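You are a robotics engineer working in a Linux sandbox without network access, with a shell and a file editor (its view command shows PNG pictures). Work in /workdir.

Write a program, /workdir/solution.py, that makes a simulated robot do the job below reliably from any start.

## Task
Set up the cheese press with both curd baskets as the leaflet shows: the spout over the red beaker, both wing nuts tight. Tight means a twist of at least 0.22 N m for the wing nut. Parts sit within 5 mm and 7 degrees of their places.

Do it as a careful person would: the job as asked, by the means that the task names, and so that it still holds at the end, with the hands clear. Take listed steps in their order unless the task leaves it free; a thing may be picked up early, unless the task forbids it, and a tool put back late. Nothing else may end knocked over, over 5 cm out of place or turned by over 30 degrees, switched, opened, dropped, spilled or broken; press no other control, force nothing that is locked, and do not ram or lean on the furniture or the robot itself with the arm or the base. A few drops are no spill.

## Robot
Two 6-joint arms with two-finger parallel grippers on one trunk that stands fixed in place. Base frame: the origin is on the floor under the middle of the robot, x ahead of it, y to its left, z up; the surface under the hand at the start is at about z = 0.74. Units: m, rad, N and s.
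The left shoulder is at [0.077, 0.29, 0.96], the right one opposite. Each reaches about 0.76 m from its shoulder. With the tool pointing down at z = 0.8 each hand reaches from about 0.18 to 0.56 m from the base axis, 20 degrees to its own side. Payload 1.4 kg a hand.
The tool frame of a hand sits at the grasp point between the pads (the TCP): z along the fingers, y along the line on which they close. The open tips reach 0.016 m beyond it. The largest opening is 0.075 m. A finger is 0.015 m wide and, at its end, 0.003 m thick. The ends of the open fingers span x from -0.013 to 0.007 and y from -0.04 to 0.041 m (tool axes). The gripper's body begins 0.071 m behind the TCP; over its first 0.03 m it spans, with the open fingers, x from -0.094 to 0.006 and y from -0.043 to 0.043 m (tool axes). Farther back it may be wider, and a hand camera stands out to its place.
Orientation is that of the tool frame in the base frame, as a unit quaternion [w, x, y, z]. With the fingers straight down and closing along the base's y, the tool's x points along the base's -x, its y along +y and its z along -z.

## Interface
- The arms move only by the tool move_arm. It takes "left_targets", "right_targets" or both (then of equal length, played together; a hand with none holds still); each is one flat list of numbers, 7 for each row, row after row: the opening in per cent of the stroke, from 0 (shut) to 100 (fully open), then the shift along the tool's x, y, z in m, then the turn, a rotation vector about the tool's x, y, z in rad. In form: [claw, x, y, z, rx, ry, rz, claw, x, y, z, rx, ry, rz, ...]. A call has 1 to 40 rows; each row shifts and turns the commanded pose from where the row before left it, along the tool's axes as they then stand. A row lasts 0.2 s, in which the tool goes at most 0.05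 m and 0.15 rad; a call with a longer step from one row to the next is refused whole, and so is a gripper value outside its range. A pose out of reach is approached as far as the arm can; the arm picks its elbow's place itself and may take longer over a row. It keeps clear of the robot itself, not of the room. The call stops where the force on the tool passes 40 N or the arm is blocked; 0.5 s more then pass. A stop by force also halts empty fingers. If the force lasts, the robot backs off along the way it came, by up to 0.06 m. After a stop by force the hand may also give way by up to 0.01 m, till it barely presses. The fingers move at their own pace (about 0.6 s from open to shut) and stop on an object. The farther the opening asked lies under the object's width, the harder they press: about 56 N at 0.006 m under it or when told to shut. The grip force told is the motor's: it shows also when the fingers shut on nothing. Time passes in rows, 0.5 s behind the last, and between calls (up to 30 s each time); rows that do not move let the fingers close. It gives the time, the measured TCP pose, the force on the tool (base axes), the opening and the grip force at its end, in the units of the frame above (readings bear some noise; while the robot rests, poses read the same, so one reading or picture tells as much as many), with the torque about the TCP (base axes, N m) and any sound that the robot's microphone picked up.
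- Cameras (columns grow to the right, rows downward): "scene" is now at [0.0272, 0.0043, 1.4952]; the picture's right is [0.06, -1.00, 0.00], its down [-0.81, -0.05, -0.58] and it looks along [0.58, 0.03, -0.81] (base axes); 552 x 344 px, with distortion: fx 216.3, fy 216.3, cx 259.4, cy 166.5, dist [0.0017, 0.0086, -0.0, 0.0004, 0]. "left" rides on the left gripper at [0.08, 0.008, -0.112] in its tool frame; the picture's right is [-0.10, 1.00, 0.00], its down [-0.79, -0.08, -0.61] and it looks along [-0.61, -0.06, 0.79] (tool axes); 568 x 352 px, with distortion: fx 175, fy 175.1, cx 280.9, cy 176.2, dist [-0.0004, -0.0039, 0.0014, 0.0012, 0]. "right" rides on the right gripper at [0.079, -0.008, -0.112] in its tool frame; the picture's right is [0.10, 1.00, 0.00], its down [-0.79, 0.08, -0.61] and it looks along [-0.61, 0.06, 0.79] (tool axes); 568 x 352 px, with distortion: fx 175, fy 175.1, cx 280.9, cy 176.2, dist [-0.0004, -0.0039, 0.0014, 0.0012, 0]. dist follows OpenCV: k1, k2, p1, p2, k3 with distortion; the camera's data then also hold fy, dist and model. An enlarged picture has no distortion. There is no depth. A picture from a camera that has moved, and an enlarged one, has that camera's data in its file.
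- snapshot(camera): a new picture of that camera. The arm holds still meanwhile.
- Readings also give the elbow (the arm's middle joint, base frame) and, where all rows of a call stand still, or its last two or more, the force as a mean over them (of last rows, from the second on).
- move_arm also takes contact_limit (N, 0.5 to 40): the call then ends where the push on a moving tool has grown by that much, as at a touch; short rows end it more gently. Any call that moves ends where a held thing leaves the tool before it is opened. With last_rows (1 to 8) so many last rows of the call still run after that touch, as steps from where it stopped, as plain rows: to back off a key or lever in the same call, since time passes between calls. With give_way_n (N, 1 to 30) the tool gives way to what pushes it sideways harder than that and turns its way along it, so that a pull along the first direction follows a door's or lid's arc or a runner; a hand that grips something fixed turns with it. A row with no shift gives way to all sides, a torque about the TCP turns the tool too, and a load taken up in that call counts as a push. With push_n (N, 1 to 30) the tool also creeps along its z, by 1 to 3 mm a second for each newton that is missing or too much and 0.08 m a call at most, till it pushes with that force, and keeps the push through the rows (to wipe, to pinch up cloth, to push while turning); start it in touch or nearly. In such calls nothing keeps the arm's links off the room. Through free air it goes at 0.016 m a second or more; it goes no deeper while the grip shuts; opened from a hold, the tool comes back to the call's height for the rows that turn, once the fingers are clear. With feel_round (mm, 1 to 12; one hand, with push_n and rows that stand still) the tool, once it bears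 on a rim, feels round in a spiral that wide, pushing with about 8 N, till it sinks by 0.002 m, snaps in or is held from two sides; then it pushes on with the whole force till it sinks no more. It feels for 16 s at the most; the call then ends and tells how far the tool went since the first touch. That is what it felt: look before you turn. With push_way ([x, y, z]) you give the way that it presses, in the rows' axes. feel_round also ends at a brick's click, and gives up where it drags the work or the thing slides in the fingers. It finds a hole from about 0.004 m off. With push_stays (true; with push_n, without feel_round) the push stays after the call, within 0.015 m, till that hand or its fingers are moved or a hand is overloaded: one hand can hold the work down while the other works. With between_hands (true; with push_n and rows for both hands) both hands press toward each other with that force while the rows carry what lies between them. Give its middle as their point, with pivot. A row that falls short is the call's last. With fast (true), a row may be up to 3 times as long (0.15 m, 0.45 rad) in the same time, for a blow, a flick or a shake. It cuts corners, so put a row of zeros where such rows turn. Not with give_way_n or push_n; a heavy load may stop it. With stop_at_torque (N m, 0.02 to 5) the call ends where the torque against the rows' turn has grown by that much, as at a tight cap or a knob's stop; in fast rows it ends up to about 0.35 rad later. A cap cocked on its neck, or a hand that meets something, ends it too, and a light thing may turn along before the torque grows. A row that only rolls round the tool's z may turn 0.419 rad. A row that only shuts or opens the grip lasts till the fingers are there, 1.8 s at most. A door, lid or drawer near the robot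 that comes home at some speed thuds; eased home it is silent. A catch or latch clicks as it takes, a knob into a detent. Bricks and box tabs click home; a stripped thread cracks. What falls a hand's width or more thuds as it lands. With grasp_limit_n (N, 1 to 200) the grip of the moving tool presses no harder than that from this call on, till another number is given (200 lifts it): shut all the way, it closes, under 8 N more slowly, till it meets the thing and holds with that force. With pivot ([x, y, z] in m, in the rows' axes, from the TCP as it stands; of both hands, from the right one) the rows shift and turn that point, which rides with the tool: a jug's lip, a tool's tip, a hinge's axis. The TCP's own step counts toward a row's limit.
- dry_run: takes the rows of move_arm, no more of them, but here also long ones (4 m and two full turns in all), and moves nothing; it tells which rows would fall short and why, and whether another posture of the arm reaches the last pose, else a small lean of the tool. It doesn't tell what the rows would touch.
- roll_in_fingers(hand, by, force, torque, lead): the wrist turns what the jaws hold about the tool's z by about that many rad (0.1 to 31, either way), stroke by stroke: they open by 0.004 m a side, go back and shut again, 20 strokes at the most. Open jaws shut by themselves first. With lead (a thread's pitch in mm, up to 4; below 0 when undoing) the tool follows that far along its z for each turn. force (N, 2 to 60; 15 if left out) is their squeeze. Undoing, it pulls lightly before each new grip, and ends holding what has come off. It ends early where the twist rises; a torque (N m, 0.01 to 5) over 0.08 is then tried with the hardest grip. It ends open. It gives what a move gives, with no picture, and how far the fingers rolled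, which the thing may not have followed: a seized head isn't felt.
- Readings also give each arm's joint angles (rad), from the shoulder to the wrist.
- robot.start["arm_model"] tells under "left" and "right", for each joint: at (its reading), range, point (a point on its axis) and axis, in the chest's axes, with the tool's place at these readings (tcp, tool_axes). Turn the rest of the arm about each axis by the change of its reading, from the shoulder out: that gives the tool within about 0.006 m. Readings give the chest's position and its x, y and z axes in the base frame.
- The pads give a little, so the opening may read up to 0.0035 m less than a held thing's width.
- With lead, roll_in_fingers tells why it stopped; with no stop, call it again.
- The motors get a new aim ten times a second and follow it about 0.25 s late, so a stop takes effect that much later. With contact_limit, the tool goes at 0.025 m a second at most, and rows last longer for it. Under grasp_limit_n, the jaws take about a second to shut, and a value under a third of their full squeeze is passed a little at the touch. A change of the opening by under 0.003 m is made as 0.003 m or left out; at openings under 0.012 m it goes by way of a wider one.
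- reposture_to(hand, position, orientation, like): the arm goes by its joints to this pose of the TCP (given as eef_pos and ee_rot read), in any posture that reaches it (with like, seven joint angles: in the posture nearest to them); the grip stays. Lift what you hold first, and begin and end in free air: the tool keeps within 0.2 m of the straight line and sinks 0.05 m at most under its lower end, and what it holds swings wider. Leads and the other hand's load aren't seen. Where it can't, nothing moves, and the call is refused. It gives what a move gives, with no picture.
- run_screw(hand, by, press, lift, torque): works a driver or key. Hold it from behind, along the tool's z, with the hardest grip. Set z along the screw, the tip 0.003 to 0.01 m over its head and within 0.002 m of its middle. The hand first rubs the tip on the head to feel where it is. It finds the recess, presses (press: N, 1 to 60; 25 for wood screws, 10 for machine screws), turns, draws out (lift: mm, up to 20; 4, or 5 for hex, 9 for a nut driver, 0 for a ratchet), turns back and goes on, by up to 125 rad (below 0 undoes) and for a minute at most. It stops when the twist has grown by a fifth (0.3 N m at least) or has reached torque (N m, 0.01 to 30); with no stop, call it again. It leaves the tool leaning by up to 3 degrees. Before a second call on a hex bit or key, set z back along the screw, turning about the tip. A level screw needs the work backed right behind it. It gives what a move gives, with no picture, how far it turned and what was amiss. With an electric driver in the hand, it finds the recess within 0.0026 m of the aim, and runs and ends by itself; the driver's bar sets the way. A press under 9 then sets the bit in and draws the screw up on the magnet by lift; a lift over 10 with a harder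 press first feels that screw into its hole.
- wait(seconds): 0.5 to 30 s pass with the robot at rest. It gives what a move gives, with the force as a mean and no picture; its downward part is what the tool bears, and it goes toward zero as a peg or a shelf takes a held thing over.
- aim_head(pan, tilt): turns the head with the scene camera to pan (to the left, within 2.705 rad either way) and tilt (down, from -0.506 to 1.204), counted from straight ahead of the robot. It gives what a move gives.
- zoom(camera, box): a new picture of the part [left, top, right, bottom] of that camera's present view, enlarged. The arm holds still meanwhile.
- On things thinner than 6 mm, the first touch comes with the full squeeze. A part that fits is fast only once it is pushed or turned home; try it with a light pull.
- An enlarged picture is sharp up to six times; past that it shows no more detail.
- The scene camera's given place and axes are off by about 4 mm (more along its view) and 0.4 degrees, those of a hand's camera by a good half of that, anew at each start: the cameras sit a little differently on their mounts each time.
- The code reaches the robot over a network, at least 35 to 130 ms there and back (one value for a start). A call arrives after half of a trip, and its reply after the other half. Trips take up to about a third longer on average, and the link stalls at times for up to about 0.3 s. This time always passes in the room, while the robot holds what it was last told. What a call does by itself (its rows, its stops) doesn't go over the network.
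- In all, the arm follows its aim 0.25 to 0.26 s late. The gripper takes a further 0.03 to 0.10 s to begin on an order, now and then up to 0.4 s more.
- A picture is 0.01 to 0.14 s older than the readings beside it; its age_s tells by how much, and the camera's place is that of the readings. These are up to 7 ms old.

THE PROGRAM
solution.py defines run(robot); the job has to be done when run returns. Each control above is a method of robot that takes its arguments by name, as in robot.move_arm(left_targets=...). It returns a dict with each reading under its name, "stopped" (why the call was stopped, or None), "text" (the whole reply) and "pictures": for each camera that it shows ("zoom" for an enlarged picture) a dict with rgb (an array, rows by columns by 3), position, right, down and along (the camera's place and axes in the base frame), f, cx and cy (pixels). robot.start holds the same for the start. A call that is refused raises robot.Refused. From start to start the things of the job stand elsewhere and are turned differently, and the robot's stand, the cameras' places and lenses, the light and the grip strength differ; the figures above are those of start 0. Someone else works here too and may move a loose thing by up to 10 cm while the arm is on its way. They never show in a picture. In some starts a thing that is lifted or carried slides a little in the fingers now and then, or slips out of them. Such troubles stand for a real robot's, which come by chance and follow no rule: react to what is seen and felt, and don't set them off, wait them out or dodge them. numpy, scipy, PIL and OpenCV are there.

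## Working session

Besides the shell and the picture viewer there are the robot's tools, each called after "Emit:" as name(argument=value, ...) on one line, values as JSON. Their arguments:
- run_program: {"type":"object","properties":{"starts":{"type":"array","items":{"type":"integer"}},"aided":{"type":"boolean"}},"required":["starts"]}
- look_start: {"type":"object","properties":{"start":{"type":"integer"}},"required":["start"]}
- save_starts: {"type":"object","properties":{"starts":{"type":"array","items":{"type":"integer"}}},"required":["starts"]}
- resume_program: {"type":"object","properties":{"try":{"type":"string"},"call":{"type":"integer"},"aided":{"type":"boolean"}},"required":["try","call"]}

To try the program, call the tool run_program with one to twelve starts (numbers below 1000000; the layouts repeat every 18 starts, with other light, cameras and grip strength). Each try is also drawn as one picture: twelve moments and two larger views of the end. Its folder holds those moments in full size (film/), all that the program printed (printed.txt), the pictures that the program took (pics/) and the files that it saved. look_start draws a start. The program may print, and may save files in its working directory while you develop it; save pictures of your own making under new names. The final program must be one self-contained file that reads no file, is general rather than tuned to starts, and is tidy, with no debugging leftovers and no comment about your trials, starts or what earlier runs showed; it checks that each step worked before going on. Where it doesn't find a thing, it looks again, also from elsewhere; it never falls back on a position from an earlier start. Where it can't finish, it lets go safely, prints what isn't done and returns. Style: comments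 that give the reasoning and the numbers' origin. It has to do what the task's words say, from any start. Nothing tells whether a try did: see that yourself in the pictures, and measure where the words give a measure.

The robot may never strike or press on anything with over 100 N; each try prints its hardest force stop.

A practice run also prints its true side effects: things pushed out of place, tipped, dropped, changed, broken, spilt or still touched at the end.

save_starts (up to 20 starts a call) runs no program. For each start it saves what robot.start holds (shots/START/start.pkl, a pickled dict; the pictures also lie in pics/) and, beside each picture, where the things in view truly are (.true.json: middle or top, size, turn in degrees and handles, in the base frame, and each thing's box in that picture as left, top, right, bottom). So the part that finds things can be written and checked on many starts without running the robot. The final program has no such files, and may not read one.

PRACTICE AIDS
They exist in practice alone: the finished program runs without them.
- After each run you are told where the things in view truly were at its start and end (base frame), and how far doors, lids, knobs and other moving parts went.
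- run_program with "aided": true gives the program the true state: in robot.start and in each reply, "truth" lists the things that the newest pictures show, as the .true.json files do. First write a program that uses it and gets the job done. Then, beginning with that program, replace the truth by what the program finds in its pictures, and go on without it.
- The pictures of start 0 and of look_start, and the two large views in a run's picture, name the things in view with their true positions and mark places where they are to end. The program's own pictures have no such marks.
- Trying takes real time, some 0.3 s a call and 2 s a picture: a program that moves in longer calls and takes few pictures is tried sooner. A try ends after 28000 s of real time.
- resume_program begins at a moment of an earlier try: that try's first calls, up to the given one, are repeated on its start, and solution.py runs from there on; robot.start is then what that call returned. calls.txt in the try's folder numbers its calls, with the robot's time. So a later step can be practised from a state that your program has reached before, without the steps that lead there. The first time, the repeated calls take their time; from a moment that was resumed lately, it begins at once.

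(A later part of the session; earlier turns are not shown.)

```bash
cd /workdir && cat src/s5_vision.py
```

```text
# ---------------------------------------------------------------------------- vision

DIRECTIONS = 8      # edge directions that the rough search tells apart


def camera_pose(data):
    pose = shift(data['position'])
    axes = np.array([data['right'], data['down'], data['along']], float).T
    pose[:3, :3] = Rotation.from_matrix(axes).as_matrix()
    return pose


class Camera(Frame):
    """The scene camera, or the one on an arm.  The mounts' doubts are those of the task."""

    def __init__(self, robot, belief, data, arm=None):
        self.robot, self.arm = robot, arm
        self.name = arm.side if arm else 'scene'
        self.f, self.centre = data['f'], np.array([data['cx'], data['cy']])
        self.size = np.array(data['rgb'].shape[1::-1])
        if arm:
            self.mount = (shift([0.0795, 0.00777 * arm.sign, -0.112])
                          @ spin(Z, (90 + 5.58 * arm.sign) * DEG) @ spin(X, -37.73 * DEG))
            # The pictures' places and the tool's readings differ by a constant millimetre.
            self.bias = shift((arm.reading @ self.mount - camera_pose(data))[:3, 3])
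            super().__init__(belief, arm, self.mount, sigmas(2, 3, 0.25, 0.25))
        else:
            super().__init__(belief, None, camera_pose(data), sigmas(4, 6, 0.4, 0.4))

    def pixels(self, points):
        """Where points of the base frame lie in the plain view; those behind it lie far off."""
        local = carry(inverse(self.pose()), points)
        return self.f * local[..., :2] / local[..., 2:].clip(0.01) + self.centre

    def enlarge(self, low, high):
        """A picture of the view's part between these pixels, as large as is still of use."""
        least = 1 / 4 if self.arm else 1 / 6
        low, high = np.clip([low, high], 0, self.size)
        half = self.size * np.clip(((high - low) / self.size).max(), least, 1) / 2
        middle = np.clip((low + high) / 2, half, self.size - half)
        corners = [int(round(value)) for value in (*(middle - half), *(middle + half))]
        for _ in range(3):
            data = self.robot.zoom(camera=self.name, box=corners)['pictures']['zoom']
            if not self.arm:
                break
            before = self.pose()
            self.arm.stand_at(self.bias @ camera_pose(data) @ inverse(self.mount))
            # A picture is older than the place that it tells, so the arm has to be at rest.
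            if length(gap(before, self.pose())[:3]) < 0.6 * MM:
                break
            self.arm.read(self.robot.wait(seconds=0.5))
        return Picture(self, data['rgb'], data['f'], (data['cx'], data['cy']))

    def panorama(self, zoom):
        """The whole view as one picture, put together from zoom by zoom enlarged ones."""
        f, centre, step = zoom * self.f, zoom * self.centre, self.size / zoom
        rgb = np.zeros((*zoom * self.size[::-1], 3), np.uint8)
        for corner in np.array(list(np.ndindex(zoom, zoom))) * step:
            tile = self.enlarge(corner - 2, corner + step + 2)
            scale = f / tile.f
            cv2.warpAffine(tile.rgb, np.column_stack([np.eye(2) * scale, centre - tile.centre * scale]),
                           rgb.shape[1::-1], rgb, borderMode=cv2.BORDER_TRANSPARENT)
        return Picture(self, rgb, f, centre)


class Picture:
    """An undistorted picture, with the edge measures that fitting needs."""

    def __init__(self, camera, rgb, f, centre):
        self.camera, self.rgb, self.f, self.centre = camera, rgb, f, np.array(centre)
        self.size = np.array(rgb.shape[1::-1])
        self.smooth = cv2.GaussianBlur(rgb.astype(np.float32), (0, 0), 0.8)
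        self.slopes = [cv2.Sobel(self.smooth, -1, *order, scale=1 / 8)
                       for order in ((1, 0), (0, 1))]
        # An edge counts half where its slope is three times the picture's usual one.
        self.knee = max(3, 3 * np.median(length(self.slopes[0][::4, ::4])))
        self.pyramid = []

    def project(self, points):
        """Pixels of points that are given in the camera's axes."""
        return self.f * points[..., :2] / points[..., 2:].clip(0.01) + self.centre

    def inside(self, pixels, border=4):
        return np.all((pixels > border) & (pixels < self.size - 1 - border), -1)

    def strength(self, slope):
        return slope ** 2 / (slope ** 2 + self.knee ** 2)

    def edge_map(self, level):
        """For each direction: the strongest edge across it within 2 ** level pixels or so."""
        if not self.pyramid:
            dx, dy = self.slopes
            xx, xy, yy = (np.einsum('...i,...i->...', a, b) for a, b in ((dx, dx), (dx, dy),
                                                                          (dy, dy)))
            power = self.strength(np.sqrt(xx + yy))
            normal = np.arctan2(2 * xy, xx - yy) / 2
            self.pyramid.append(np.stack([
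                power * np.cos(normal - np.float32(k * np.pi / DIRECTIONS)) ** 6
                for k in range(DIRECTIONS)], -1))
        while len(self.pyramid) <= level:
            self.pyramid.append(cv2.dilate(self.pyramid[-1], np.ones((3, 3)))[::2, ::2].copy())
        return cv2.GaussianBlur(self.pyramid[level], (3, 3), 0)

    def nearest_edges(self, pixels, normals, reach):
        """How far along each normal the best edge lies, and how strong it is."""
        steps = np.arange(-reach - 1, reach + 1.1, 0.5)
        profile = 0
        for aside in (-1.5, 0, 1.5):
            grid = ((pixels + aside * normals[:, ::-1] * [1, -1])[:, None]
                    + steps[:, None] * normals[:, None]).astype(np.float32)
            profile = profile + cv2.remap(self.smooth, grid, None, cv2.INTER_LINEAR,
                                          borderMode=cv2.BORDER_REPLICATE) / 3
        slope = length(profile[:, 2:] - profile[:, :-2])
        before, here, after, steps = slope[:, :-2], slope[:, 1:-1], slope[:, 2:], steps[2:-2]
        peaks = (here >= before) & (here > after)
        merit = peaks * np.sqrt(here.clip(0, 8 * self.knee)) * np.exp(-(steps / reach) ** 2)
        best = np.arange(len(pixels)), merit.argmax(1)
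        curve = np.minimum(before[best] - 2 * here[best] + after[best], -1e-6)
        offset = steps[best[1]] + (0.25 * (before[best] - after[best]) / curve).clip(-0.5, 0.5)
        return offset, self.strength(here[best]) * peaks[best]


class Fit:
    """Fits a model's visible edge points to a picture, near an expected pose."""

    def __init__(self, picture, expected, doubt, outline, rough):
        self.picture, self.expected = picture, expected
        self.doubt = doubt + np.eye(6) * 1e-12
        self.prior = np.linalg.inv(self.doubt)
        self.points, self.tangents, self.edges = outline
        self.distance = np.median(carry(expected, self.points)[:, 2])
        # The edges' places are good to under a pixel, the model only to its roughness.
        self.blur = np.hypot(0.6, rough * picture.f / self.distance)
        trials = [self.refine(pose) for pose in self.rough_poses()]
        _, self.score, self.pose = max(trials, key=lambda trial: trial[0])

    def linearise(self, pose):
        """The points' pixels, the edges' normals, and the pixels' change for a small step."""
        local = carry(pose, self.points)
        pixels = self.picture.project(local)
        slope = np.concatenate([np.broadcast_to(np.eye(2), (len(local), 2, 2)),
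                                -local[:, :2, None] / local[:, 2:, None]], 2)
        slope = (slope * (self.picture.f / local[:, 2:, None])) @ pose[:3, :3]
        along = (slope @ self.tangents[..., None])[..., 0]
        normals = along[:, ::-1] * [-1, 1] / (length(along)[:, None] + 1e-9)
        return pixels, normals, np.concatenate([slope, np.cross(self.points[:, None], slope)], 2)

    def rough_poses(self):
        """Draws poses from the doubt and narrows them down on ever finer edge maps."""
        pixels, normals, moves = (part[::len(self.points) // 120 + 1]
                                  for part in self.linearise(self.expected))
        across = np.einsum('ni,nij->nj', normals, moves)
        stiffness = across.T @ across / len(across)
        direction = np.round(np.arctan2(normals[:, 1], normals[:, 0]) * DIRECTIONS / np.pi)
        spread = np.sqrt(np.trace(stiffness @ self.doubt))
        steps = np.zeros((1, 6))
        scatter = 2 * self.doubt
        for level in range(int(np.clip(np.log2(spread / 3 + 1e-9), 0, 4)), -1, -1):
            fresh = RANDOM.normal(size=(1500, 6)) @ np.linalg.cholesky(scatter).T
            steps = np.concatenate([steps, steps[np.arange(1500) % len(steps)] + fresh])
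            strengths = self.picture.edge_map(level)
            at = np.rint((pixels + np.einsum('nij,kj->kni', moves, steps, optimize=True))
                         / 2 ** level).astype(int).clip(0, np.array(strengths.shape[1::-1]) - 1)
            merit = strengths[at[..., 1], at[..., 0], direction.astype(int) % DIRECTIONS].mean(1)
            ranked = steps[np.argsort(self.penalty(steps) - merit)[:300]]
            kept = []
            while len(ranked) and len(kept) < (12 if level else 5):
                kept.append(ranked[0])
                apart = ranked - ranked[0]
                ranked = ranked[((apart @ stiffness) * apart).sum(1) > (1.5 * 2 ** level) ** 2]
            steps = np.array(kept)
            scatter = np.linalg.inv(self.prior / 2 + stiffness / (0.8 * 2 ** level) ** 2)
        return self.expected @ nudge(np.concatenate([steps, np.zeros((1, 6))]))

    def penalty(self, steps):
        """A pose five standard deviations off has to match a twentieth of its edges better."""
        return 0.002 * ((steps @ self.prior) * steps).sum(-1)

    def residuals(self, pose, reach):
        pixels, normals, moves = self.linearise(pose)
        offset, strength = self.picture.nearest_edges(pixels, normals, reach)
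        return np.einsum('ni,nij->nj', normals, moves), offset, strength

    def refine(self, pose):
        for reach in (5, 4, 3, 3):
            jacobian, offset, strength = self.residuals(pose, reach)
            so_far, step = gap(self.expected, pose), np.zeros(6)
            for _ in range(4):
                miss = (offset - jacobian @ step) / (self.blur * reach / 3)
                weighted = jacobian.T * (strength / (1 + miss ** 2) ** 1.5)
                step = np.linalg.solve(weighted @ jacobian + self.prior,
                                       weighted @ offset - self.prior @ so_far)
            pose = pose @ nudge(step)
        score = np.mean(strength * np.exp(-0.5 * ((offset - jacobian @ step) / self.blur) ** 2))
        return score - self.penalty(gap(self.expected, pose)), score, pose

    def evidence(self):
        """Information and pull at the fitted pose.

        Each edge as a whole may lie off by the blur, and no fit is trusted below 0.1 mm and
        0.1 degrees; without that, hundreds of points would claim far too much.
        """
        jacobian, offset, strength = self.residuals(self.pose, 3)
        weight = strength / (1 + (offset / self.blur) ** 2) ** 1.5 / 0.6 ** 2
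        both = np.column_stack([jacobian, offset])
        member = self.edges == np.unique(self.edges)[:, None]
        sums = member @ (both * weight[:, None])
        normal = (both.T * weight) @ both - sums.T / (member @ weight + 2 / self.blur ** 2) @ sums
        floor = np.diag(sigmas(0.1, 0.1, 0.1, 0.1) ** 2)
        capped = np.linalg.solve(np.eye(6) + normal[:6, :6] @ floor, normal[:6])
        return capped[:, :6], capped[:, 6]
```

```bash
cd /workdir && cat src/s6_world.py
```

```text
# ---------------------------------------------------------------------------- world

FAR = 0.05      # clearances are told apart only up to here
FOUND = 0.4     # a true fit finds 0.55 to 0.95 of a part's edges, a chance one under 0.3


class World:
    """The belief with its members: looking at things, and keeping clear of them."""

    def __init__(self, robot):
        self.robot = robot
        self.belief = Belief()
        self.arms = [Arm(robot, self.belief, side) for side in ('left', 'right')]
        for arm in self.arms:
            arm.camera = Camera(robot, self.belief, robot.start['pictures'][arm.side], arm)
        # With the head set so, the whole table is in view; it stays, so its errors stay too.
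        robot.aim_head(pan=0.1, tilt=0.9)
        self.scene = Camera(robot, self.belief, robot.snapshot(camera='scene')['pictures']['scene'])
        self.things, self.troubles = [], 0
        self.table = self.add(CHASSIS, rise(TABLE))
        self.missing = [Thing(self.belief, model, np.eye(4))
                        for model, kind in KINDS.items() for _ in range(kind.count)]

    def add(self, model, pose):
        self.things.append(Thing(self.belief, model, pose))
        return self.things[-1]

    def all(self, model):
        return [thing for thing in self.things if thing.model is model]

    def other(self, arm):
        return self.arms[arm is self.arms[0]]

    def hidden(self, points, eye, ignore=(), arms=None):
        """Which points are hidden from the eye, by things or by the arms."""
        hidden = np.zeros(len(points), bool)
        rays = points - eye
        reach = length(rays)
        rays /= reach[:, None]

        def crossed(centres, radii):
            along = (rays @ (centres - eye).T).clip(0, reach[:, None])
            return length(eye + along[..., None] * rays[:, None] - centres) < radii

        for arm in self.arms if arms is None else arms:
            centres, radii = arm.balls(arm.joints, arm.width, LIMBS + SHOULDER)
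            others = length(centres - eye) > 0.04   # not the camera's own case and stalk
            hidden |= crossed(centres[others], radii[others] + 2.5 * MM).any(1)
        for thing in self.things:
            pose, model = thing.pose(), thing.model
            if thing not in ignore and crossed(carry(pose, model.middle)[None], model.radius).any():
                back = inverse(pose)
                hidden |= model.hides(carry(back, points), carry(back, eye))
        return hidden

    def outline(self, camera, thing, picture=None):
        """The thing's edge points in the camera's view or in a picture, and their share of all."""
        pose, eye = thing.pose(), camera.pose()[:3, 3]
        outline = thing.model.outline(carry(inverse(pose), eye), (picture or camera).f)
        points = carry(pose, outline[0])
        if picture:
            seen = picture.inside(picture.project(carry(inverse(camera.pose()), points)))
        else:
            pixels = camera.pixels(points)
            seen = np.all((pixels > 0) & (pixels < camera.size), 1)
        seen[seen] = ~self.hidden(points[seen], eye, [thing])
        return [part[seen][::seen.sum() // 500 + 1] for part in outline], seen.mean()

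    def look(self, camera, things, around=None):
        """Takes one picture of the things, or of the points given, and learns from it.

        Returns each thing's score (the share of its edges found), or None if it is out of view.
        """
        if around is None:
            around = np.concatenate([carry(thing.pose(), self.outline(camera, thing)[0][0])
                                     for thing in things])
        if len(around) < 2:
            return [None] * len(things)
        picture = self.picture(camera, things[0], around)
        return [self.recognise(picture, thing) for thing in things]

    def picture(self, camera, thing, around):
        """An enlarged picture of these points, with a margin for the doubt about the thing."""
        pixels = camera.pixels(around)
        doubt = self.belief.doubt(camera, thing)
        margin = 3 + 2 * camera.f * np.sqrt(np.trace(doubt[:3, :3])) / length(
            around.mean(0) - camera.pose()[:3, 3])
        return camera.enlarge(pixels.min(0) - margin, pixels.max(0) + margin)

    def fit(self, picture, thing, jolt=0):
        outline, _ = self.outline(picture.camera, thing, picture)
        if len(outline[0]) < 18:
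            return None
        return Fit(picture, self.belief.relative(picture.camera, thing)[0],
                   self.belief.doubt(picture.camera, thing) + jolt, outline, thing.model.rough)

    def recognise(self, picture, thing):
        """Fits the thing and learns from it.  A clearly better fit farther off means a jolt."""
        fit = self.fit(picture, thing)
        if not fit:
            return None
        if fit.score < 2 * FOUND:
            jolt = (thing.doubts(4, 4, 7, 7) if thing.parent in self.arms
                    else thing.doubts(1, 1, 1, 1) if thing.parent not in (None, self.table)
                    else thing.rests(4, 5))
            jolted = self.fit(picture, thing, jolt)
            if jolted.score > max(fit.score, FOUND) + 0.12:
                thing.loosen(jolt)
                fit = jolted
        if fit.score > FOUND:
            self.belief.fuse(picture.camera, thing, fit.pose, *fit.evidence())
        return fit.score

    def suppose(self, camera, thing, poses, others=()):
        """Looks for the thing in several poses on its parent, and goes on from the best."""
        around = np.concatenate([carry(thing.pose() @ inverse(thing.local) @ pose, thing.model.hull)
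                                 for pose in poses])
        picture, scores = self.picture(camera, thing, around), []
        for thing.local in poses:
            fit = self.fit(picture, thing)
            scores.append(fit.score if fit else 0)
        thing.local = poses[np.argmax(scores)]
        return [(self.recognise(picture, part) or 0) > FOUND for part in (thing, *others)][0]

    def sees(self, camera, thing):
        return (self.look(camera, [thing])[0] or 0) > FOUND

    def clearance(self, centres, radii, things):
        """For each row of balls: the least distance to these things, up to FAR."""
        least = np.full(centres.shape[:-1], FAR) + radii
        for thing in things:
            pose, model = thing.pose(), thing.model
            near = length(centres - carry(pose, model.middle)) < model.radius + least
            if near.any():
                distance = model.distance(carry(inverse(pose), centres[near]))
                least[near] = np.minimum(least[near], distance)
        return (least - radii).min(-1)

    def room(self, arm, joints, width):
        """Clearance of the arm and of what it holds, in each of these postures."""
        centres, radii = arm.balls(joints, width)
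        if arm.held:
            load = arm.held.model.hull
            centres = np.concatenate([centres, carry(arm.links(joints)[-1] @ arm.held.local,
                                                     load)], 1)
            radii = np.r_[radii, np.full(len(load), 2 * MM)]
        room = self.clearance(centres, radii, [t for t in self.things if t is not arm.held])
        # A missing part may stand anywhere; the baskets are the tallest.
        floor = TABLE + (BASKET.height if self.missing else 0)
        room = np.minimum(room, (centres[..., 2] - radii).min(1) - floor)
        other = self.other(arm)
        for centre, radius in zip(*(part[2 * len(FINGER) - 1::2]
                                    for part in other.balls(other.joints, other.width, LIMBS + SHOULDER))):
            if length(centres[:, 0] - centre).min() < 0.45:
                room = np.minimum(room, (length(centres - centre) - radii).min(1) - radius - 0.02)
        return room

    def route(self, arm, goal):
        """Postures from here to the goal and the room at each, by a tree from either end."""
        width = arm.width if arm.held else max(arm.width, arm.opening)
        ends = np.array([arm.aim(), goal])
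        end_room = self.room(arm, ends, width)
        lean = tilt(arm.links(ends)[-1] @ arm.held.local).max() if arm.held else None

        def passable(joints):
            # Near the ends there cannot be more room than at them.
            eased = end_room - 2 * MM + 0.12 * travel_cost(joints[:, None], ends)
            good = self.room(arm, joints, width) > np.minimum(wanted * MM, eased.min(1))
            if arm.held:
                good &= tilt(arm.links(joints)[-1] @ arm.held.local) < lean + 15 * DEG
            return good

        def between(a, b):
            return np.linspace(a, b, int(travel_cost(a, b) / 0.012) + 2)[1:]

        def joined(a, b):
            return passable(between(a, b)[::4]).all() and passable(between(a, b)).all()

        trees = [[ends[0]]], [[ends[1]]]    # each entry is a chain of postures from that end
        for wanted in (25, 25, 18, 12, 12, 8, 8):
            fresh = self.waypoints(arm, ends)
            fresh = fresh[passable(fresh)][:40]
            for node in [goal, *fresh[travel_cost(fresh[:, None], ends).sum(1).argsort()]]:
                chains = []
                for tree in trees:
                    nearest = sorted(tree[1:], key=lambda chain: travel_cost(chain[-1], node))
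                    chain = next((c for c in tree[:1] + nearest[:3] if joined(c[-1], node)), None)
                    if chain:
                        tree.append(chain + [node])
                        chains.append(chain)
                if len(chains) == 2:
                    stops = chains[0] + [node] + chains[1][::-1]
                    path = np.concatenate([between(a, b) for a, b in zip(stops, stops[1:])])
                    return path, self.room(arm, path, width)
        raise Trouble(f'the {arm.side} arm finds no free way')

    def waypoints(self, arm, ends, count=400):
        """Random postures above and between the ends, which keep a load level."""
        tools = arm.links(ends)[-1][RANDOM.integers(2, size=count)]
        places = arm.links(ends[0] + RANDOM.beta(0.4, 0.4, (count, 1)) * (ends[1] - ends[0]))[-1]
        scatter = RANDOM.uniform(0, 1, count) ** 1.5
        tools = spin(Z, RANDOM.normal(0, 1.2 * scatter)) @ tools
        if not arm.held:
            tools = tools @ spin(Y, RANDOM.normal(0, 0.6 * scatter))
        tools[:, :3, 3] = places[:, :3, 3] + RANDOM.normal(0, 0.1, (count, 3)) * scatter[:, None]
        tools[:, 2, 3] += RANDOM.uniform(0, 0.25, count)
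        # From a tight place the way out is mostly straight up, or straight back.
        steps, at = RANDOM.uniform(0.01, 0.05) * np.arange(1, 5)[:, None], arm.links(ends)[-1]
        joints = arm.solve(np.concatenate([*rise(steps) @ at, *at @ rise(-steps), tools]))
        return joints[leeway(joints) > 0.02]

    def travel(self, arm, goal):
        """Takes the arm to a tool pose or to joint readings, slower where there is less room."""
        goal = arm.solve(goal) if np.ndim(goal) == 2 else np.asarray(goal, float)
        arm.lead[:] = 0
        path, room = self.route(arm, goal)
        # The arm cuts corners by about a third of a row, as it follows 0.25 s late.
        arm.follow(path, np.clip(0.8 * room, 8 * MM, 30 * MM if arm.held else 40 * MM))
```

```bash
cd /workdir && cat src/s7_grasps.py src/s8_swing.py
```

```text
# ---------------------------------------------------------------------------- grasps
# A tool that points straight down reaches only 0.37 m at the rods' height, so every pinch comes
# in many leans about its closing line, which stays level.

LEANS = np.r_[-50:30:10, 30:61:5] * DEG
HOVER = 0.04    # the hand comes and goes by this much straight up


def aloft(tool, height):
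    """The tool raised; right at the shoulder plate it also comes forward, clear of its edge."""
    forward = max(height - 0.02, 0) / 2 * (tool[..., 0, 3] < 0.195)
    return rise(height) @ shift(np.multiply.outer(forward, [1, 0, 0])) @ tool


class Pinch:
    """A family of grasps on one kind of part, as tool poses in the part's axes.

    tools has one row for each turn that leaves the part looking the same, so a part taken by
    one entry of a column may be set down by any other.  widths (mm) bound the opening that
    tells of a good hold.  A scraping pinch first sets the fingertips on the table.
    """

    def __init__(self, model, tools, symmetry, widths, opening, force=200, burden=0, scrapes=False):
        self.widths, self.opening = np.multiply(widths, MM), opening * MM
        self.force, self.burden, self.scrapes = force, burden, scrapes
        balls = hand_balls(self.opening)
        tools = tools.reshape(-1, 4, 4)
        free = [(model.distance(carry(tool, balls[:, :3])) - balls[:, 3]).min() > 1 * MM
                for tool in tools]
        self.tools = spin(Z, np.arange(symmetry) * 2 * np.pi / symmetry)[:, None] @ tools[free]

    def fits(self, width):
        return self.widths[0] < width < self.widths[1]


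def pinches_at(places, floor, headings=(0,)):
    """Tool poses over the places (mm), with the fingers' lowest corner at the floor's height."""
    leaning = spin(Y, -LEANS) @ DOWN @ shift(-PAD)
    leaning = rise(floor * MM - carry(leaning, TIP_CORNERS)[..., 2].min(1)) @ leaning
    places = shift([(x * MM, y * MM, 0) for x, y in places])
    return places[:, None, None] @ spin(Z, np.multiply(headings, DEG))[:, None] @ leaning


def rim_pinch(model, radius, floor, symmetry=36, **options):
    tools = pinches_at([(0, radius)], floor, (0, 180))
    if symmetry == 1:
        tools = spin(Z, np.arange(0, 360, 10) * DEG)[:, None, None, None] @ tools
    return Pinch(model, tools, symmetry, (0.3, 8), 18, **options)


def all_round(height, line, overlap=6):
    """Tool poses all round a closing line at this height (mm) on the nut's axis.

    The fingertips reach by overlap (mm) beyond that line.  A nut that lies is pinched near
    whichever corner of the fingertips is then the lower one.
    """
    tools = rise(height * MM) @ line @ spin(Y, np.arange(0, 360, 5) * DEG)[:, None]
    lower = tools[..., 1, 0] * np.sign(tools[..., 1, 2])    # the sine of the lean
    return tools @ shift(np.multiply.outer(np.interp(lower, [-0.3, 0, 0.3], [5, 0, -2]),
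                                           [MM, 0, 0]) - [0, 0, (16 - overlap) * MM])


ACROSS_WINGS, ALONG_THREAD = spin(Z, np.pi / 2), spin(X, np.array([[[90]], [[-90]]]) * DEG)
PINCHES = {
    BEAKER: [Pinch(BEAKER, pinches_at([(0, 0)], 16), 36, (39, 47), 60, force=15),
             rim_pinch(BEAKER, 21, 22, force=15, burden=0.5)],
    TRAY: [rim_pinch(TRAY, 53.7, 7, symmetry=1)],
    PLATE: [rim_pinch(PLATE, 53.7, 14)],
    BASKET: [rim_pinch(BASKET, 46, 36)],
    FOLLOWER: [Pinch(FOLLOWER, pinches_at([(0, 0)], 15), 36, (37, 46), 58)],
    BAR: [Pinch(BAR, pinches_at([(-x, 0), (x, 0)], 4), 2, (30, 37), 52, burden=(x / 45) ** 2)
          for x in (5, 20, 40, 60)],
    WASHER: [Pinch(WASHER, pinches_at([(0, 0)], -4), 36, (18, 26), 36, force=25),
             Pinch(WASHER, pinches_at([(0, 0)], 1.5), 36, (18, 26), 36, force=25, burden=3,
                   scrapes=True)],
    NUT: [Pinch(NUT, all_round(15.5, ACROSS_WINGS), 2, (38, 47), 58, force=35),
          Pinch(NUT, all_round(10, ALONG_THREAD), 2, (8, 24), 42, force=35, burden=1),
          Pinch(NUT, all_round(14, ACROSS_WINGS, 3), 2, (38, 47), 58, force=35, burden=4)]}


def hand_room(world, arm, joints, opening, ignore, caution):
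    """The hand's clearance from all but one thing; negative where it would touch the table."""
    centres, radii = arm.balls(joints, opening)
    # The fingertips are placed to a millimetre; parts farther from them need more room.
    radii = radii + caution * np.r_[(0.016 - hand_balls(0)[:, 2]) / 20, [0.01] * 10].clip(0, 0.01)
    room = np.full(len(joints), -1.0)
    above = (centres[..., 2] - radii).min(1) > TABLE
    room[above] = world.clearance(centres[above], radii,
                                  [thing for thing in world.things if thing is not ignore])
    return room


def hand_costs(world, arm, tools, opening, ignore, hover, caution=1):
    """How awkward each tool pose is, from reach, room and lean; infinite where it will not do."""
    shape, tools = tools.shape[:-2], tools.reshape(-1, 4, 4)
    costs = np.full(len(tools), np.inf)
    joints = arm.solve(np.stack([tools, aloft(tools, hover)]))
    slack = leeway(joints).min(0)
    fit = np.flatnonzero(slack > 0.04)
    room = np.minimum(*(hand_room(world, arm, level[fit], opening, ignore, caution)
                        for level in joints))
    lean = np.arccos(-tools[fit, 2, 2].clip(-1, 1))
    costs[fit] = np.where(room > 1 * MM, 0.06 / slack[fit] + 3 * MM / room.clip(1 * MM)
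                          + lean ** 2 + (tools[fit, 2, 0] > 0.1) * 0.3, np.inf)
    return costs.reshape(shape)


class Station:
    """A pose of a part, with the best grasp of each column there, for both arms.

    The part may arrive tipped about the closing line by any of the tips, and turned about its
    own axis by any of the spins (degrees).
    """

    def __init__(self, world, thing, pose, hover=HOVER, caution=1, tips=(0,), spins=(0,)):
        self.pose, self.costs, self.tools = pose, {}, {}
        tips = np.multiply(tips, DEG)[:, None, None]
        spins = spin(Z, np.multiply(spins, DEG))[:, None, None, None]
        for pinch in PINCHES[thing.model]:
            tipping = nudge(tips[..., None] * pinch.tools[..., :3, 1] @ np.eye(3, 6, 3))
            tools = spins @ tipping @ pinch.tools
            for arm in world.arms:
                costs = hand_costs(world, arm, pose @ tools, pinch.opening, thing, hover, caution)
                # After a trouble, chance has a say, so that the same grasp is not tried forever.
                whim = world.troubles * (RANDOM.random() + RANDOM.random(costs.shape[-1]) / 2) / 2
                costs = (costs + 10 * tips ** 2 + pinch.burden / 2 + whim).reshape(-1, len(whim))
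                best = costs.argmin(0), np.arange(costs.shape[1])
                self.costs[arm, pinch] = costs[best]
                self.tools[arm, pinch] = tools.reshape(*costs.shape, 4, 4)[best]

    def least(self):
        return min(costs.min() for costs in self.costs.values())


class Carry:
    """The cheapest way to take a part from one station to another in one grasp."""

    def __init__(self, start, end):
        totals = {key: start.costs[key] + end.costs[key] for key in start.costs}
        key = self.arm, self.pinch = min(totals, key=lambda key: totals[key].min())
        column = totals[key].argmin()
        self.cost, self.tool = totals[key][column], start.tools[key][column]
        self.turn = end.tools[key][column] @ inverse(self.tool)     # with which the part arrives


HAND_OVER = 4   # the cost of one more grasp, on the scale of hand_costs


def next_station(start, end, spots, direct=True):
    """The cost of the cheapest way from start to end by any of the spots, and its next station."""
    stations = [start, *spots, end]
    costs = np.array([np.concatenate(list(station.costs.values())) for station in stations])
    legs = np.array([(row + costs).min(1) for row in costs]) + HAND_OVER
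    if not direct:
        legs[-1, 0] = np.inf
    total, before = dijkstra(legs, indices=len(stations) - 1, return_predecessors=True)
    return total[0], stations[max(before[0], 0)]




# ---------------------------------------------------------------------------- wing nuts
# The hand straddles the nut with its closing line level, shuts, and swings clockwise about the rod.
# It holds the nut by the wings' tips, or by the hub with the wings between the fingers.  At any
# other angle the shutting fingers would wedge the nut round, and with a tight nut the whole press.

PITCH = 1.25 * MM   # of an M8 thread
STRADDLE = 58 * MM
NOTCH = 5 * DEG     # a swing is planned in such steps
# The twist (N m) beyond that of free running at which the nut is tight.  It is about twice what
# the task asks, as the motors tell it only roughly; the press turns on the table at about 1.
TIGHT = 0.42


class Swing:
    """The widest swing of one hand about a nut.

    Far from the shoulder the wrist's ranges allow it only if the lean changes on the way.
    """

    def __init__(self, world, arm, nut):
        self.arm, self.nut = arm, nut
        bearing = np.arctan2(*(nut.pose() - arm.foot)[1::-1, 3])
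        headings, leans = bearing - np.arange(-30, 31) * NOTCH, np.arange(17) * NOTCH
        tools = self.poses(headings[:, None], leans)
        costs = hand_costs(world, arm, tools, STRADDLE, nut, 0)
        costs[arm.solve(tools)[..., 2] < -0.72] = np.inf    # a swing overshoots at the elbow
        changes = np.abs(np.subtract.outer(leans, leans)) / NOTCH
        tolls = np.where(changes < 2.5, 0.05 * changes ** 2, np.inf)
        best, paths = (0, []), [(0, [])] * len(leans)
        for row, gains in enumerate(1 - costs / 10):
            offers = np.array([worth for worth, _ in paths]) - tolls
            paths = [(offer.max() + gain, paths[offer.argmax()][1] + [(row, column)])
                     if gain > -np.inf else (0, [])
                     for column, (offer, gain) in enumerate(zip(offers, gains))]
            best = max(best, *paths)
        rows, columns = np.array(best[1] or [(0, 0)]).T
        # Half a turn brings the wings round to where they were, so more is of no use.
        count = min(len(rows), 35)
        window = np.convolve(costs[rows, columns], np.ones(count), 'valid')
        kept = slice(window.argmin(), window.argmin() + count)
        self.start, self.leans = headings[rows[kept][0]], leans[columns[kept]]
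        self.span, self.cost = (count - 1) * NOTCH, window.min() / count
        self.swung = self.span / 2

    def poses(self, headings, leans):
        """Tool poses with the fingers' lowest corner 3 mm over the washer, centred on the hub."""
        beyond = np.interp(leans, np.array([0, 30, 45, 65, 90]) * DEG, [-7.5, -3, 1, 8, 12])
        above = np.interp(leans, np.array([60, 90]) * DEG, [3, 7])
        return (shift(self.nut.pose()[:3, 3]) @ spin(Z, headings)
                @ shift(np.stack([beyond, 0 * beyond, above], -1) * MM)
                @ spin(Y, -leans) @ DOWN @ shift(-TIP_CORNERS[0]))

    def tool(self, swung):
        """The tool's pose (or poses) after it has swung so far."""
        return self.poses(self.start - swung,
                          np.interp(swung, np.arange(len(self.leans)) * NOTCH, self.leans))

    def move(self, end):
        swung = np.linspace(self.swung, end, int(abs(end - self.swung) / NOTCH) + 2)[1:]
        self.swung = end
        self.arm.sweep(self.tool(swung), 12 * MM)

    def bite(self):
        """Swings back as far as a hold can be had, and shuts.  Returns the wings' play there.

        The tips hold with the wings -6 to 5 degrees ahead of the closing line.  The hub holds
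        from 75 to 102 degrees; under load the wings then fall back to 66, against the fingers.
        """
        ahead = (self.start + np.pi / 2 - heading(self.nut.pose()) + 6 * DEG) % np.pi - 6 * DEG
        by_tips = ahead < 75 * DEG
        self.move(max(0, ahead - (5 if by_tips else 102) * DEG))
        self.arm.settle(self.tool(self.swung), within=1 * MM)
        with suppress(Slip):
            self.arm.grip(0, grasp_limit_n=200)
        return 0 if by_tips else ahead - self.swung - 66 * DEG

    def stroke(self, step, twists):
        """Turns the nut on, feeling after each step.  Returns how far, and whether it is tight.

        twists gathers the readings, most of which are those of free running.  At its stop the
        nut and the wrist together yield a degree for 0.08 N m.
        """
        arm, play = self.arm, self.bite()
        first, width, twist, strained = self.swung, arm.width, 0, 0
        with suppress(Slip):
            # The limit on strained steps is for a press that turns before the twist is reached.
            while self.swung < self.span and twist < TIGHT and strained < play + 16 * DEG:
                size = step if twist < TIGHT / 3 else 2 * DEG
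                self.move(min(self.span, self.swung + size))
                twist = arm.wrench[5] - np.median(twists)
                twists.append(arm.wrench[5])
                strained = strained + size if twist > TIGHT / 2 else 0
        tight = abs(arm.width - width) < 3 * MM and (
            twist > TIGHT or twist > 0.7 * TIGHT and strained > play + 16 * DEG)
        turned = self.swung - first
        with suppress(Slip):
            arm.grip(STRADDLE)
        self.nut.local = self.nut.local @ rise(-PITCH * turned / (2 * np.pi))
        self.move(self.span / 2)
        return turned, tight
```

```bash
cd /workdir && sed -n 1,290p src/s9_job.py
```

```text
# ---------------------------------------------------------------------------- finding the parts

def parked(arm):
    return np.array([1.5 * arm.sign, 0, -0.1, -0.3, 0, 0])


class Surveyor(World):
    """Finds the parts and the arms' errors."""

    def park(self, arm):
        """Swings the arm out to its side, where it hides nothing on the table."""
        if travel_cost(arm.joints, parked(arm)) > 0.03:
            self.travel(arm, parked(arm))

    def unfold(self):
        """Raises both hands straight up, then parks them, before anything has been seen."""
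        for arm in self.arms:
            raised = arm.joints - [0, 0.5, 0, 0, 0, 0]
            for goal in (raised, np.r_[parked(arm)[0], raised[1:]], parked(arm)):
                arm.follow(np.linspace(arm.aim(), goal, 20)[1:], 40 * MM)

    def viewpoints(self, arm, points, distance, room, leans=(-0.3, 0.8), count=600):
        """Random postures in which the arm's camera looks at a point from about that far."""
        bearing = np.arctan2(*(points - arm.foot[:3, 3]).T[1::-1])
        tools = (spin(Z, bearing + RANDOM.normal(0, 0.6, count))
                 @ spin(Y, -RANDOM.uniform(*leans, count)) @ DOWN
                 @ spin(Z, RANDOM.normal(0, 0.6, count)))
        # The point is to lie in the picture's upper half, which the hand does not fill.
        sight = RANDOM.normal([0, -0.3, 1], [0.25, 0.15, 0], (count, 3))
        sight *= (distance * RANDOM.uniform(0.8, 1.25, count) / length(sight))[:, None]
        tools[:, :3, 3] = points - (tools @ arm.camera.local @ shift(sight))[:, :3, 3]
        joints = arm.solve(tools)
        joints = joints[leeway(joints) > 0.08]
        return joints[self.room(arm, joints, arm.opening) > room][:40] if len(joints) else []

    def calibrate(self, arm):
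        """Learns the arm's errors by looking at the press from where they show most."""
        def worth(joints):
            effort = 1 + travel_cost(arm.joints, joints)
            with arm.as_if_at(joints):
                doubt = self.belief.doubt(arm.camera, self.press).diagonal()
                seen = self.outline(arm.camera, self.press)[1]
            return np.sqrt(doubt[:3].sum() + 0.04 * doubt[3:].sum()) * seen ** 2 / effort

        self.park(self.other(arm))
        views = 0
        for _ in range(12):
            choices = self.viewpoints(arm, carry(self.press.pose(), [0, 0, 0.08]), 0.32,
                                      0.049 if views < 2 else 0.035)
            if len(choices):
                self.travel(arm, max(choices, key=worth))
                views += self.sees(arm.camera, self.press)
            if views == 6:
                return
        raise Trouble(f'the {arm.side} hand does not see the press')

    def search(self, camera, zoom):
        """Finds missing things in their order till one fails; returns where that one might be."""
        view = Search(self, camera, zoom)
        for thing in sorted(self.missing, key=lambda thing: list(KINDS).index(thing.model)):
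            leads = view.find(thing)
            if thing in self.missing and thing.model is LEAFLET:
                self.missing.remove(thing)      # it stands beyond the parts and is not needed
            elif thing in self.missing:
                return thing, leads
        return None, []

    def peek(self, thing, leads):
        """Looks for the thing with the hands, first where the scene camera does not see."""
        grid = np.stack(np.meshgrid(np.arange(0.13, 0.75, 0.025), np.arange(-0.6, 0.75, 0.025),
                                    TABLE + 5 * MM), -1).reshape(-1, 3)
        grid = grid[self.clearance(grid[:, None], 0, self.things[1:]) > 0.01]
        chances = 0.02 + self.hidden(grid, self.scene.pose()[:3, 3])

        def in_sight(arm, joints):
            with arm.as_if_at(joints):
                eye, pixels = arm.camera.pose()[:3, 3], arm.camera.pixels(grid)
                # Small parts need a near view, flat ones a steep one.
                seen = (np.all((pixels > 30) & (pixels < arm.camera.size - 30), 1)
                        & (length(grid - eye) < min(0.45, 1.5 * (eye[2] - TABLE))))
                seen[seen] = ~self.hidden(grid[seen], eye, arms=[arm])
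            return seen

        for _ in range(10):
            weights = chances * (1 + 10 * sum(length(grid - lead) < 0.09 for lead in leads))
            targets = RANDOM.choice(grid, 600, p=weights / weights.sum())
            views = [(arm, joints) for arm in self.arms
                     for joints in self.viewpoints(arm, targets, 0.3, 0.03, (-0.7, 0.8))]
            arm, joints = max(views, key=lambda view: weights @ in_sight(*view))
            self.park(self.other(arm))
            self.travel(arm, joints)
            chances[in_sight(arm, joints)] *= 0.1
            leads = leads + self.search(arm.camera, 2)[1][:1]
            if thing not in self.missing:
                return
        raise Trouble(f'a {thing.model.name} is not found')

    def survey(self):
        while self.missing:
            for arm in self.arms:
                self.park(arm)
            thing, leads = self.search(self.scene, 3)
            if thing:
                self.peek(thing, leads)

    def lose(self, thing):
        self.things.remove(thing)
        self.missing.append(thing)


# ---------------------------------------------------------------------------- carrying

class Seat:
    """Where a kind of part is to go: a pose on the base, which is the press or the table.

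    The part has a close fit from entry (mm) above it, and is let go at drop above it.  It rests
    on the part in another seat, and inside that can only be play off its middle.  rods are those
    that it goes down on.
    """

    def __init__(self, model, base, place, entry=3, on=None, play=None, drop=0, rods=(), **freedom):
        self.model, self.base, self.place, self.on, self.play = model, base, place, on, play
        self.entry, self.drop, self.rods, self.freedom = entry * MM, drop * MM, rods, freedom
        self.part = None

    def guides(self):
        return [guide for guide in (self.on and self.on.part, self.base)
                if guide and guide.model is not CHASSIS]

    def pose(self):
        place = self.place.copy()
        if self.play:
            off = (inverse(self.base.pose()) @ self.on.part.pose())[:2, 3]
            place[:2, 3] = off * max(0, 1 - self.play * MM / (length(off) + 1e-9))
        return self.base.pose() @ place

    def station(self, world, thing):
        station = Station(world, thing, rise(self.drop) @ self.pose(),
                          max(self.entry - self.drop + 0.018, 0.03), **self.freedom)
        station.seat = self
        return station

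    def holds(self, thing):
        """Whether the part sits here, by 3.5 mm and 5 degrees of the task's 5 and 7."""
        off = inverse(self.base.pose() @ self.place) @ thing.pose()
        askew = abs(heading(off)) if self.model is TRAY else 0
        if self.model is NUT:   # it goes on down its thread
            off[2, 3] = max(off[2, 3], 0)
        return length(off[:3, 3]) < 3.5 * MM and max(tilt(off), askew) < 5 * DEG


# Aims (mm) for a part that catches: along the camera's sight, where it judges worst, and across.
RETRIES = [(0, 0), (1.2, 0), (-1.2, 0), (0, 0), (2.4, 0), (-2.4, 0), (0, 1.2), (0, -1.2)]


class Porter(Surveyor):
    """Takes parts from place to place."""

    def spots(self, thing, count):
        """Seats on free table, among the places where parts have stood; a nut may also lie."""
        model, others = thing.model, [other for other in self.things if other is not thing]
        corners = self.ground[RANDOM.integers(len(self.ground), size=(20 * count, 3))]
        places = np.einsum('ni,nij->nj', RANDOM.dirichlet([1, 1, 1], len(corners)), corners)
        poses = spin(Z, RANDOM.uniform(-np.pi, np.pi, len(places)))
        if model is NUT:
            poses[::2] = poses[::2] @ spin(X, np.pi / 2)
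        poses[:, :3, 3] = places * [1, 1, 0]
        poses = rise(TABLE - carry(poses, model.hull)[..., 2].min(1)) @ poses
        shares = np.linspace(0, 1, 4)[:, None, None]
        points = (model.middle + shares * (model.hull - model.middle)).reshape(-1, 3)
        free = self.clearance(carry(poses, points), 0, others) > 0.025
        return [Seat(model, self.table, rise(-TABLE) @ pose) for pose in poses[free][:count]]

    def station(self, thing):
        """Where the thing is now.  If no grasp has the usual room, one with less has to do."""
        for caution in (1, 0.6, 0.3):
            station = Station(self, thing, thing.level(), caution=caution)
            if station.least() < np.inf:
                break
        return station

    def plan(self, starts, seat, direct=True):
        """Which of the parts to take, how, and whither: to the seat, or first to a spot."""
        for count in (0, 60, 120, 240):
            choices = []
            for thing, start in starts.items():
                spots = [spot.station(self, thing)
                         for spot in self.spots(thing, count)] if count else []
                cost, station = next_station(start, seat.station(self, thing), spots, direct)
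                choices.append((cost, thing, start, station))
            cost, thing, start, station = min(choices, key=lambda choice: choice[0])
            if cost < (np.inf if count else 2.5 * HAND_OVER):
                return thing, Carry(start, station), station.seat
        raise Trouble(f'neither arm can bring the {seat.model.name} to its place')

    def move(self, thing, way, seat):
        self.suspect = thing
        self.pick_up(thing, way)
        self.set_down(way.arm, seat, way.turn)

    def pick_up(self, thing, way):
        arm, name = way.arm, thing.model.name

        def tool(height):
            return aloft(thing.level() @ way.tool, height)

        self.park(self.other(arm))
        arm.opening = way.pinch.opening
        self.travel(arm, tool(HOVER))
        arm.way = way
        for height in (HOVER, 0.022):
            arm.settle(tool(height), within=2 * MM)
            if not self.sees(arm.camera, thing):
                raise Trouble(f'the {name} is not where it was')
        arm.settle(tool(0.018), within=1 * MM)
        floor = -4 * MM if way.pinch.scrapes or thing.lies() else 0
        if arm.lower(tool(floor), stride=5 * MM) + floor > 3 * MM:
            raise Trouble(f'the fingers met something on their way round the {name}')
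        arm.grip(0, grasp_limit_n=way.pinch.force)
        if not way.pinch.fits(arm.width):
            raise Trouble(f'the fingers missed the {name}')
        thing.put(arm, thing.pose(), thing.doubts(1.5, 1.5, 3, 3))
        way.roll = inverse(thing.level()) @ thing.pose()
        arm.held = thing
        arm.glide(aloft(arm.pose(), HOVER))
        self.look(arm.camera, [thing])

    def watch(self, arm, seat, cameras):
        """Looks at the held part together with what it has to fit."""
        thing, guides = arm.held, seat.guides()
        thing.loosen(thing.doubts(0.3, 0.3, 0.5, 0.3))
        for guide in guides:    # the press creeps when it is touched
            guide.loosen(guide.doubts(0.2, 0.05, 0.05, 0.1))
        tips = [carry(self.press.pose(), [x * MM, 0, (ROD_TOP + 8) * MM]) for x in seat.rods]
        views = [tip + 0.03 * np.r_[np.eye(3), -np.eye(3)] for tip in tips] or [np.concatenate(
            [carry(pose, thing.model.hull) for pose in (thing.pose(), seat.pose())])]
        seen = np.array([[(score or 0) > FOUND for score in self.look(camera, [thing] + guides, view)]
                         for camera in cameras for view in views]).any(0)
        if not seen[0]:
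            raise Trouble(f'the {thing.model.name} is not seen in the hand')
        return seen[1:].any() or not guides

    def set_down(self, arm, seat, turn):
        """Lines the held part up over its seat, lowers it, and lets go once it is seen there."""
        thing = arm.held

        def tool(height, aside=(0, 0)):
            return shift([*aside, height]) @ seat.pose() @ turn @ arm.way.roll @ inverse(thing.local)

        self.travel(arm, tool(seat.entry + 0.022))
        arm.settle(tool(seat.entry + 0.02), thing.local[:3, 3], within=1.5 * MM)
        if not self.watch(arm, seat, [arm.camera, self.scene]):
            raise Trouble('the press is not where it was')
        for along, across in RETRIES:
            arm.settle(tool(seat.entry + 0.008), thing.local[:3, 3], within=1 * MM)
            self.watch(arm, seat, [arm.camera, self.scene])
            sight = thing.pose()[:3, 3] - arm.camera.pose()[:3, 3]
            aside = spin(Z, np.arctan2(sight[1], sight[0]))[:2, :2] @ [along * MM, across * MM]
            point = thing.local[:3, 3]
            arm.settle(tool(seat.entry + 0.004, aside), point, within=0.5 * MM)
            if seat.entry > 0.01 and arm.lower(tool(seat.entry - 4 * MM, aside), point,
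                                               stride=1.5 * MM if seat.rods else 3 * MM) > 2 * MM:
                continue
            arm.lower(tool(seat.drop or -3 * MM), point, guided=bool(seat.rods))
            self.watch(arm, seat, [arm.camera])
            off = inverse(seat.pose() @ turn) @ thing.pose()
            if thing.pose()[2, 3] < seat.pose()[2, 3] + seat.drop + 3 * MM and (
                    length(off[:2, 3]) < 4 * MM):
                return self.let_go(arm, seat)
        raise Trouble(f'the {thing.model.name} does not go into its place')

    def let_go(self, arm, seat):
        thing = arm.held
        arm.glide(rise(1 * MM) @ arm.pose())
        pose = thing.pose()
        arm.grip(arm.way.pinch.opening)
        arm.held = None
        if thing.lies():
            pose = rise(seat.pose()[2, 3] - pose[2, 3]) @ pose
        else:
            pose = upright(pose, seat.pose()[2, 3])
        doubt = thing.rests(2, 3) if seat.base is self.table else thing.doubts(1.5, 1.5, 1.5, 2)
        thing.put(seat.base, pose, doubt)
        arm.glide(rise(HOVER) @ arm.pose())
        arm.way = None
        if not any([self.sees(camera, thing) for camera in (arm.camera, self.scene)]):
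            raise Trouble(f'the {thing.model.name} is not seen where it was let go')

    def put_away(self, arm):
        """Sets the held part down on the table, with the grasp that it has."""
```

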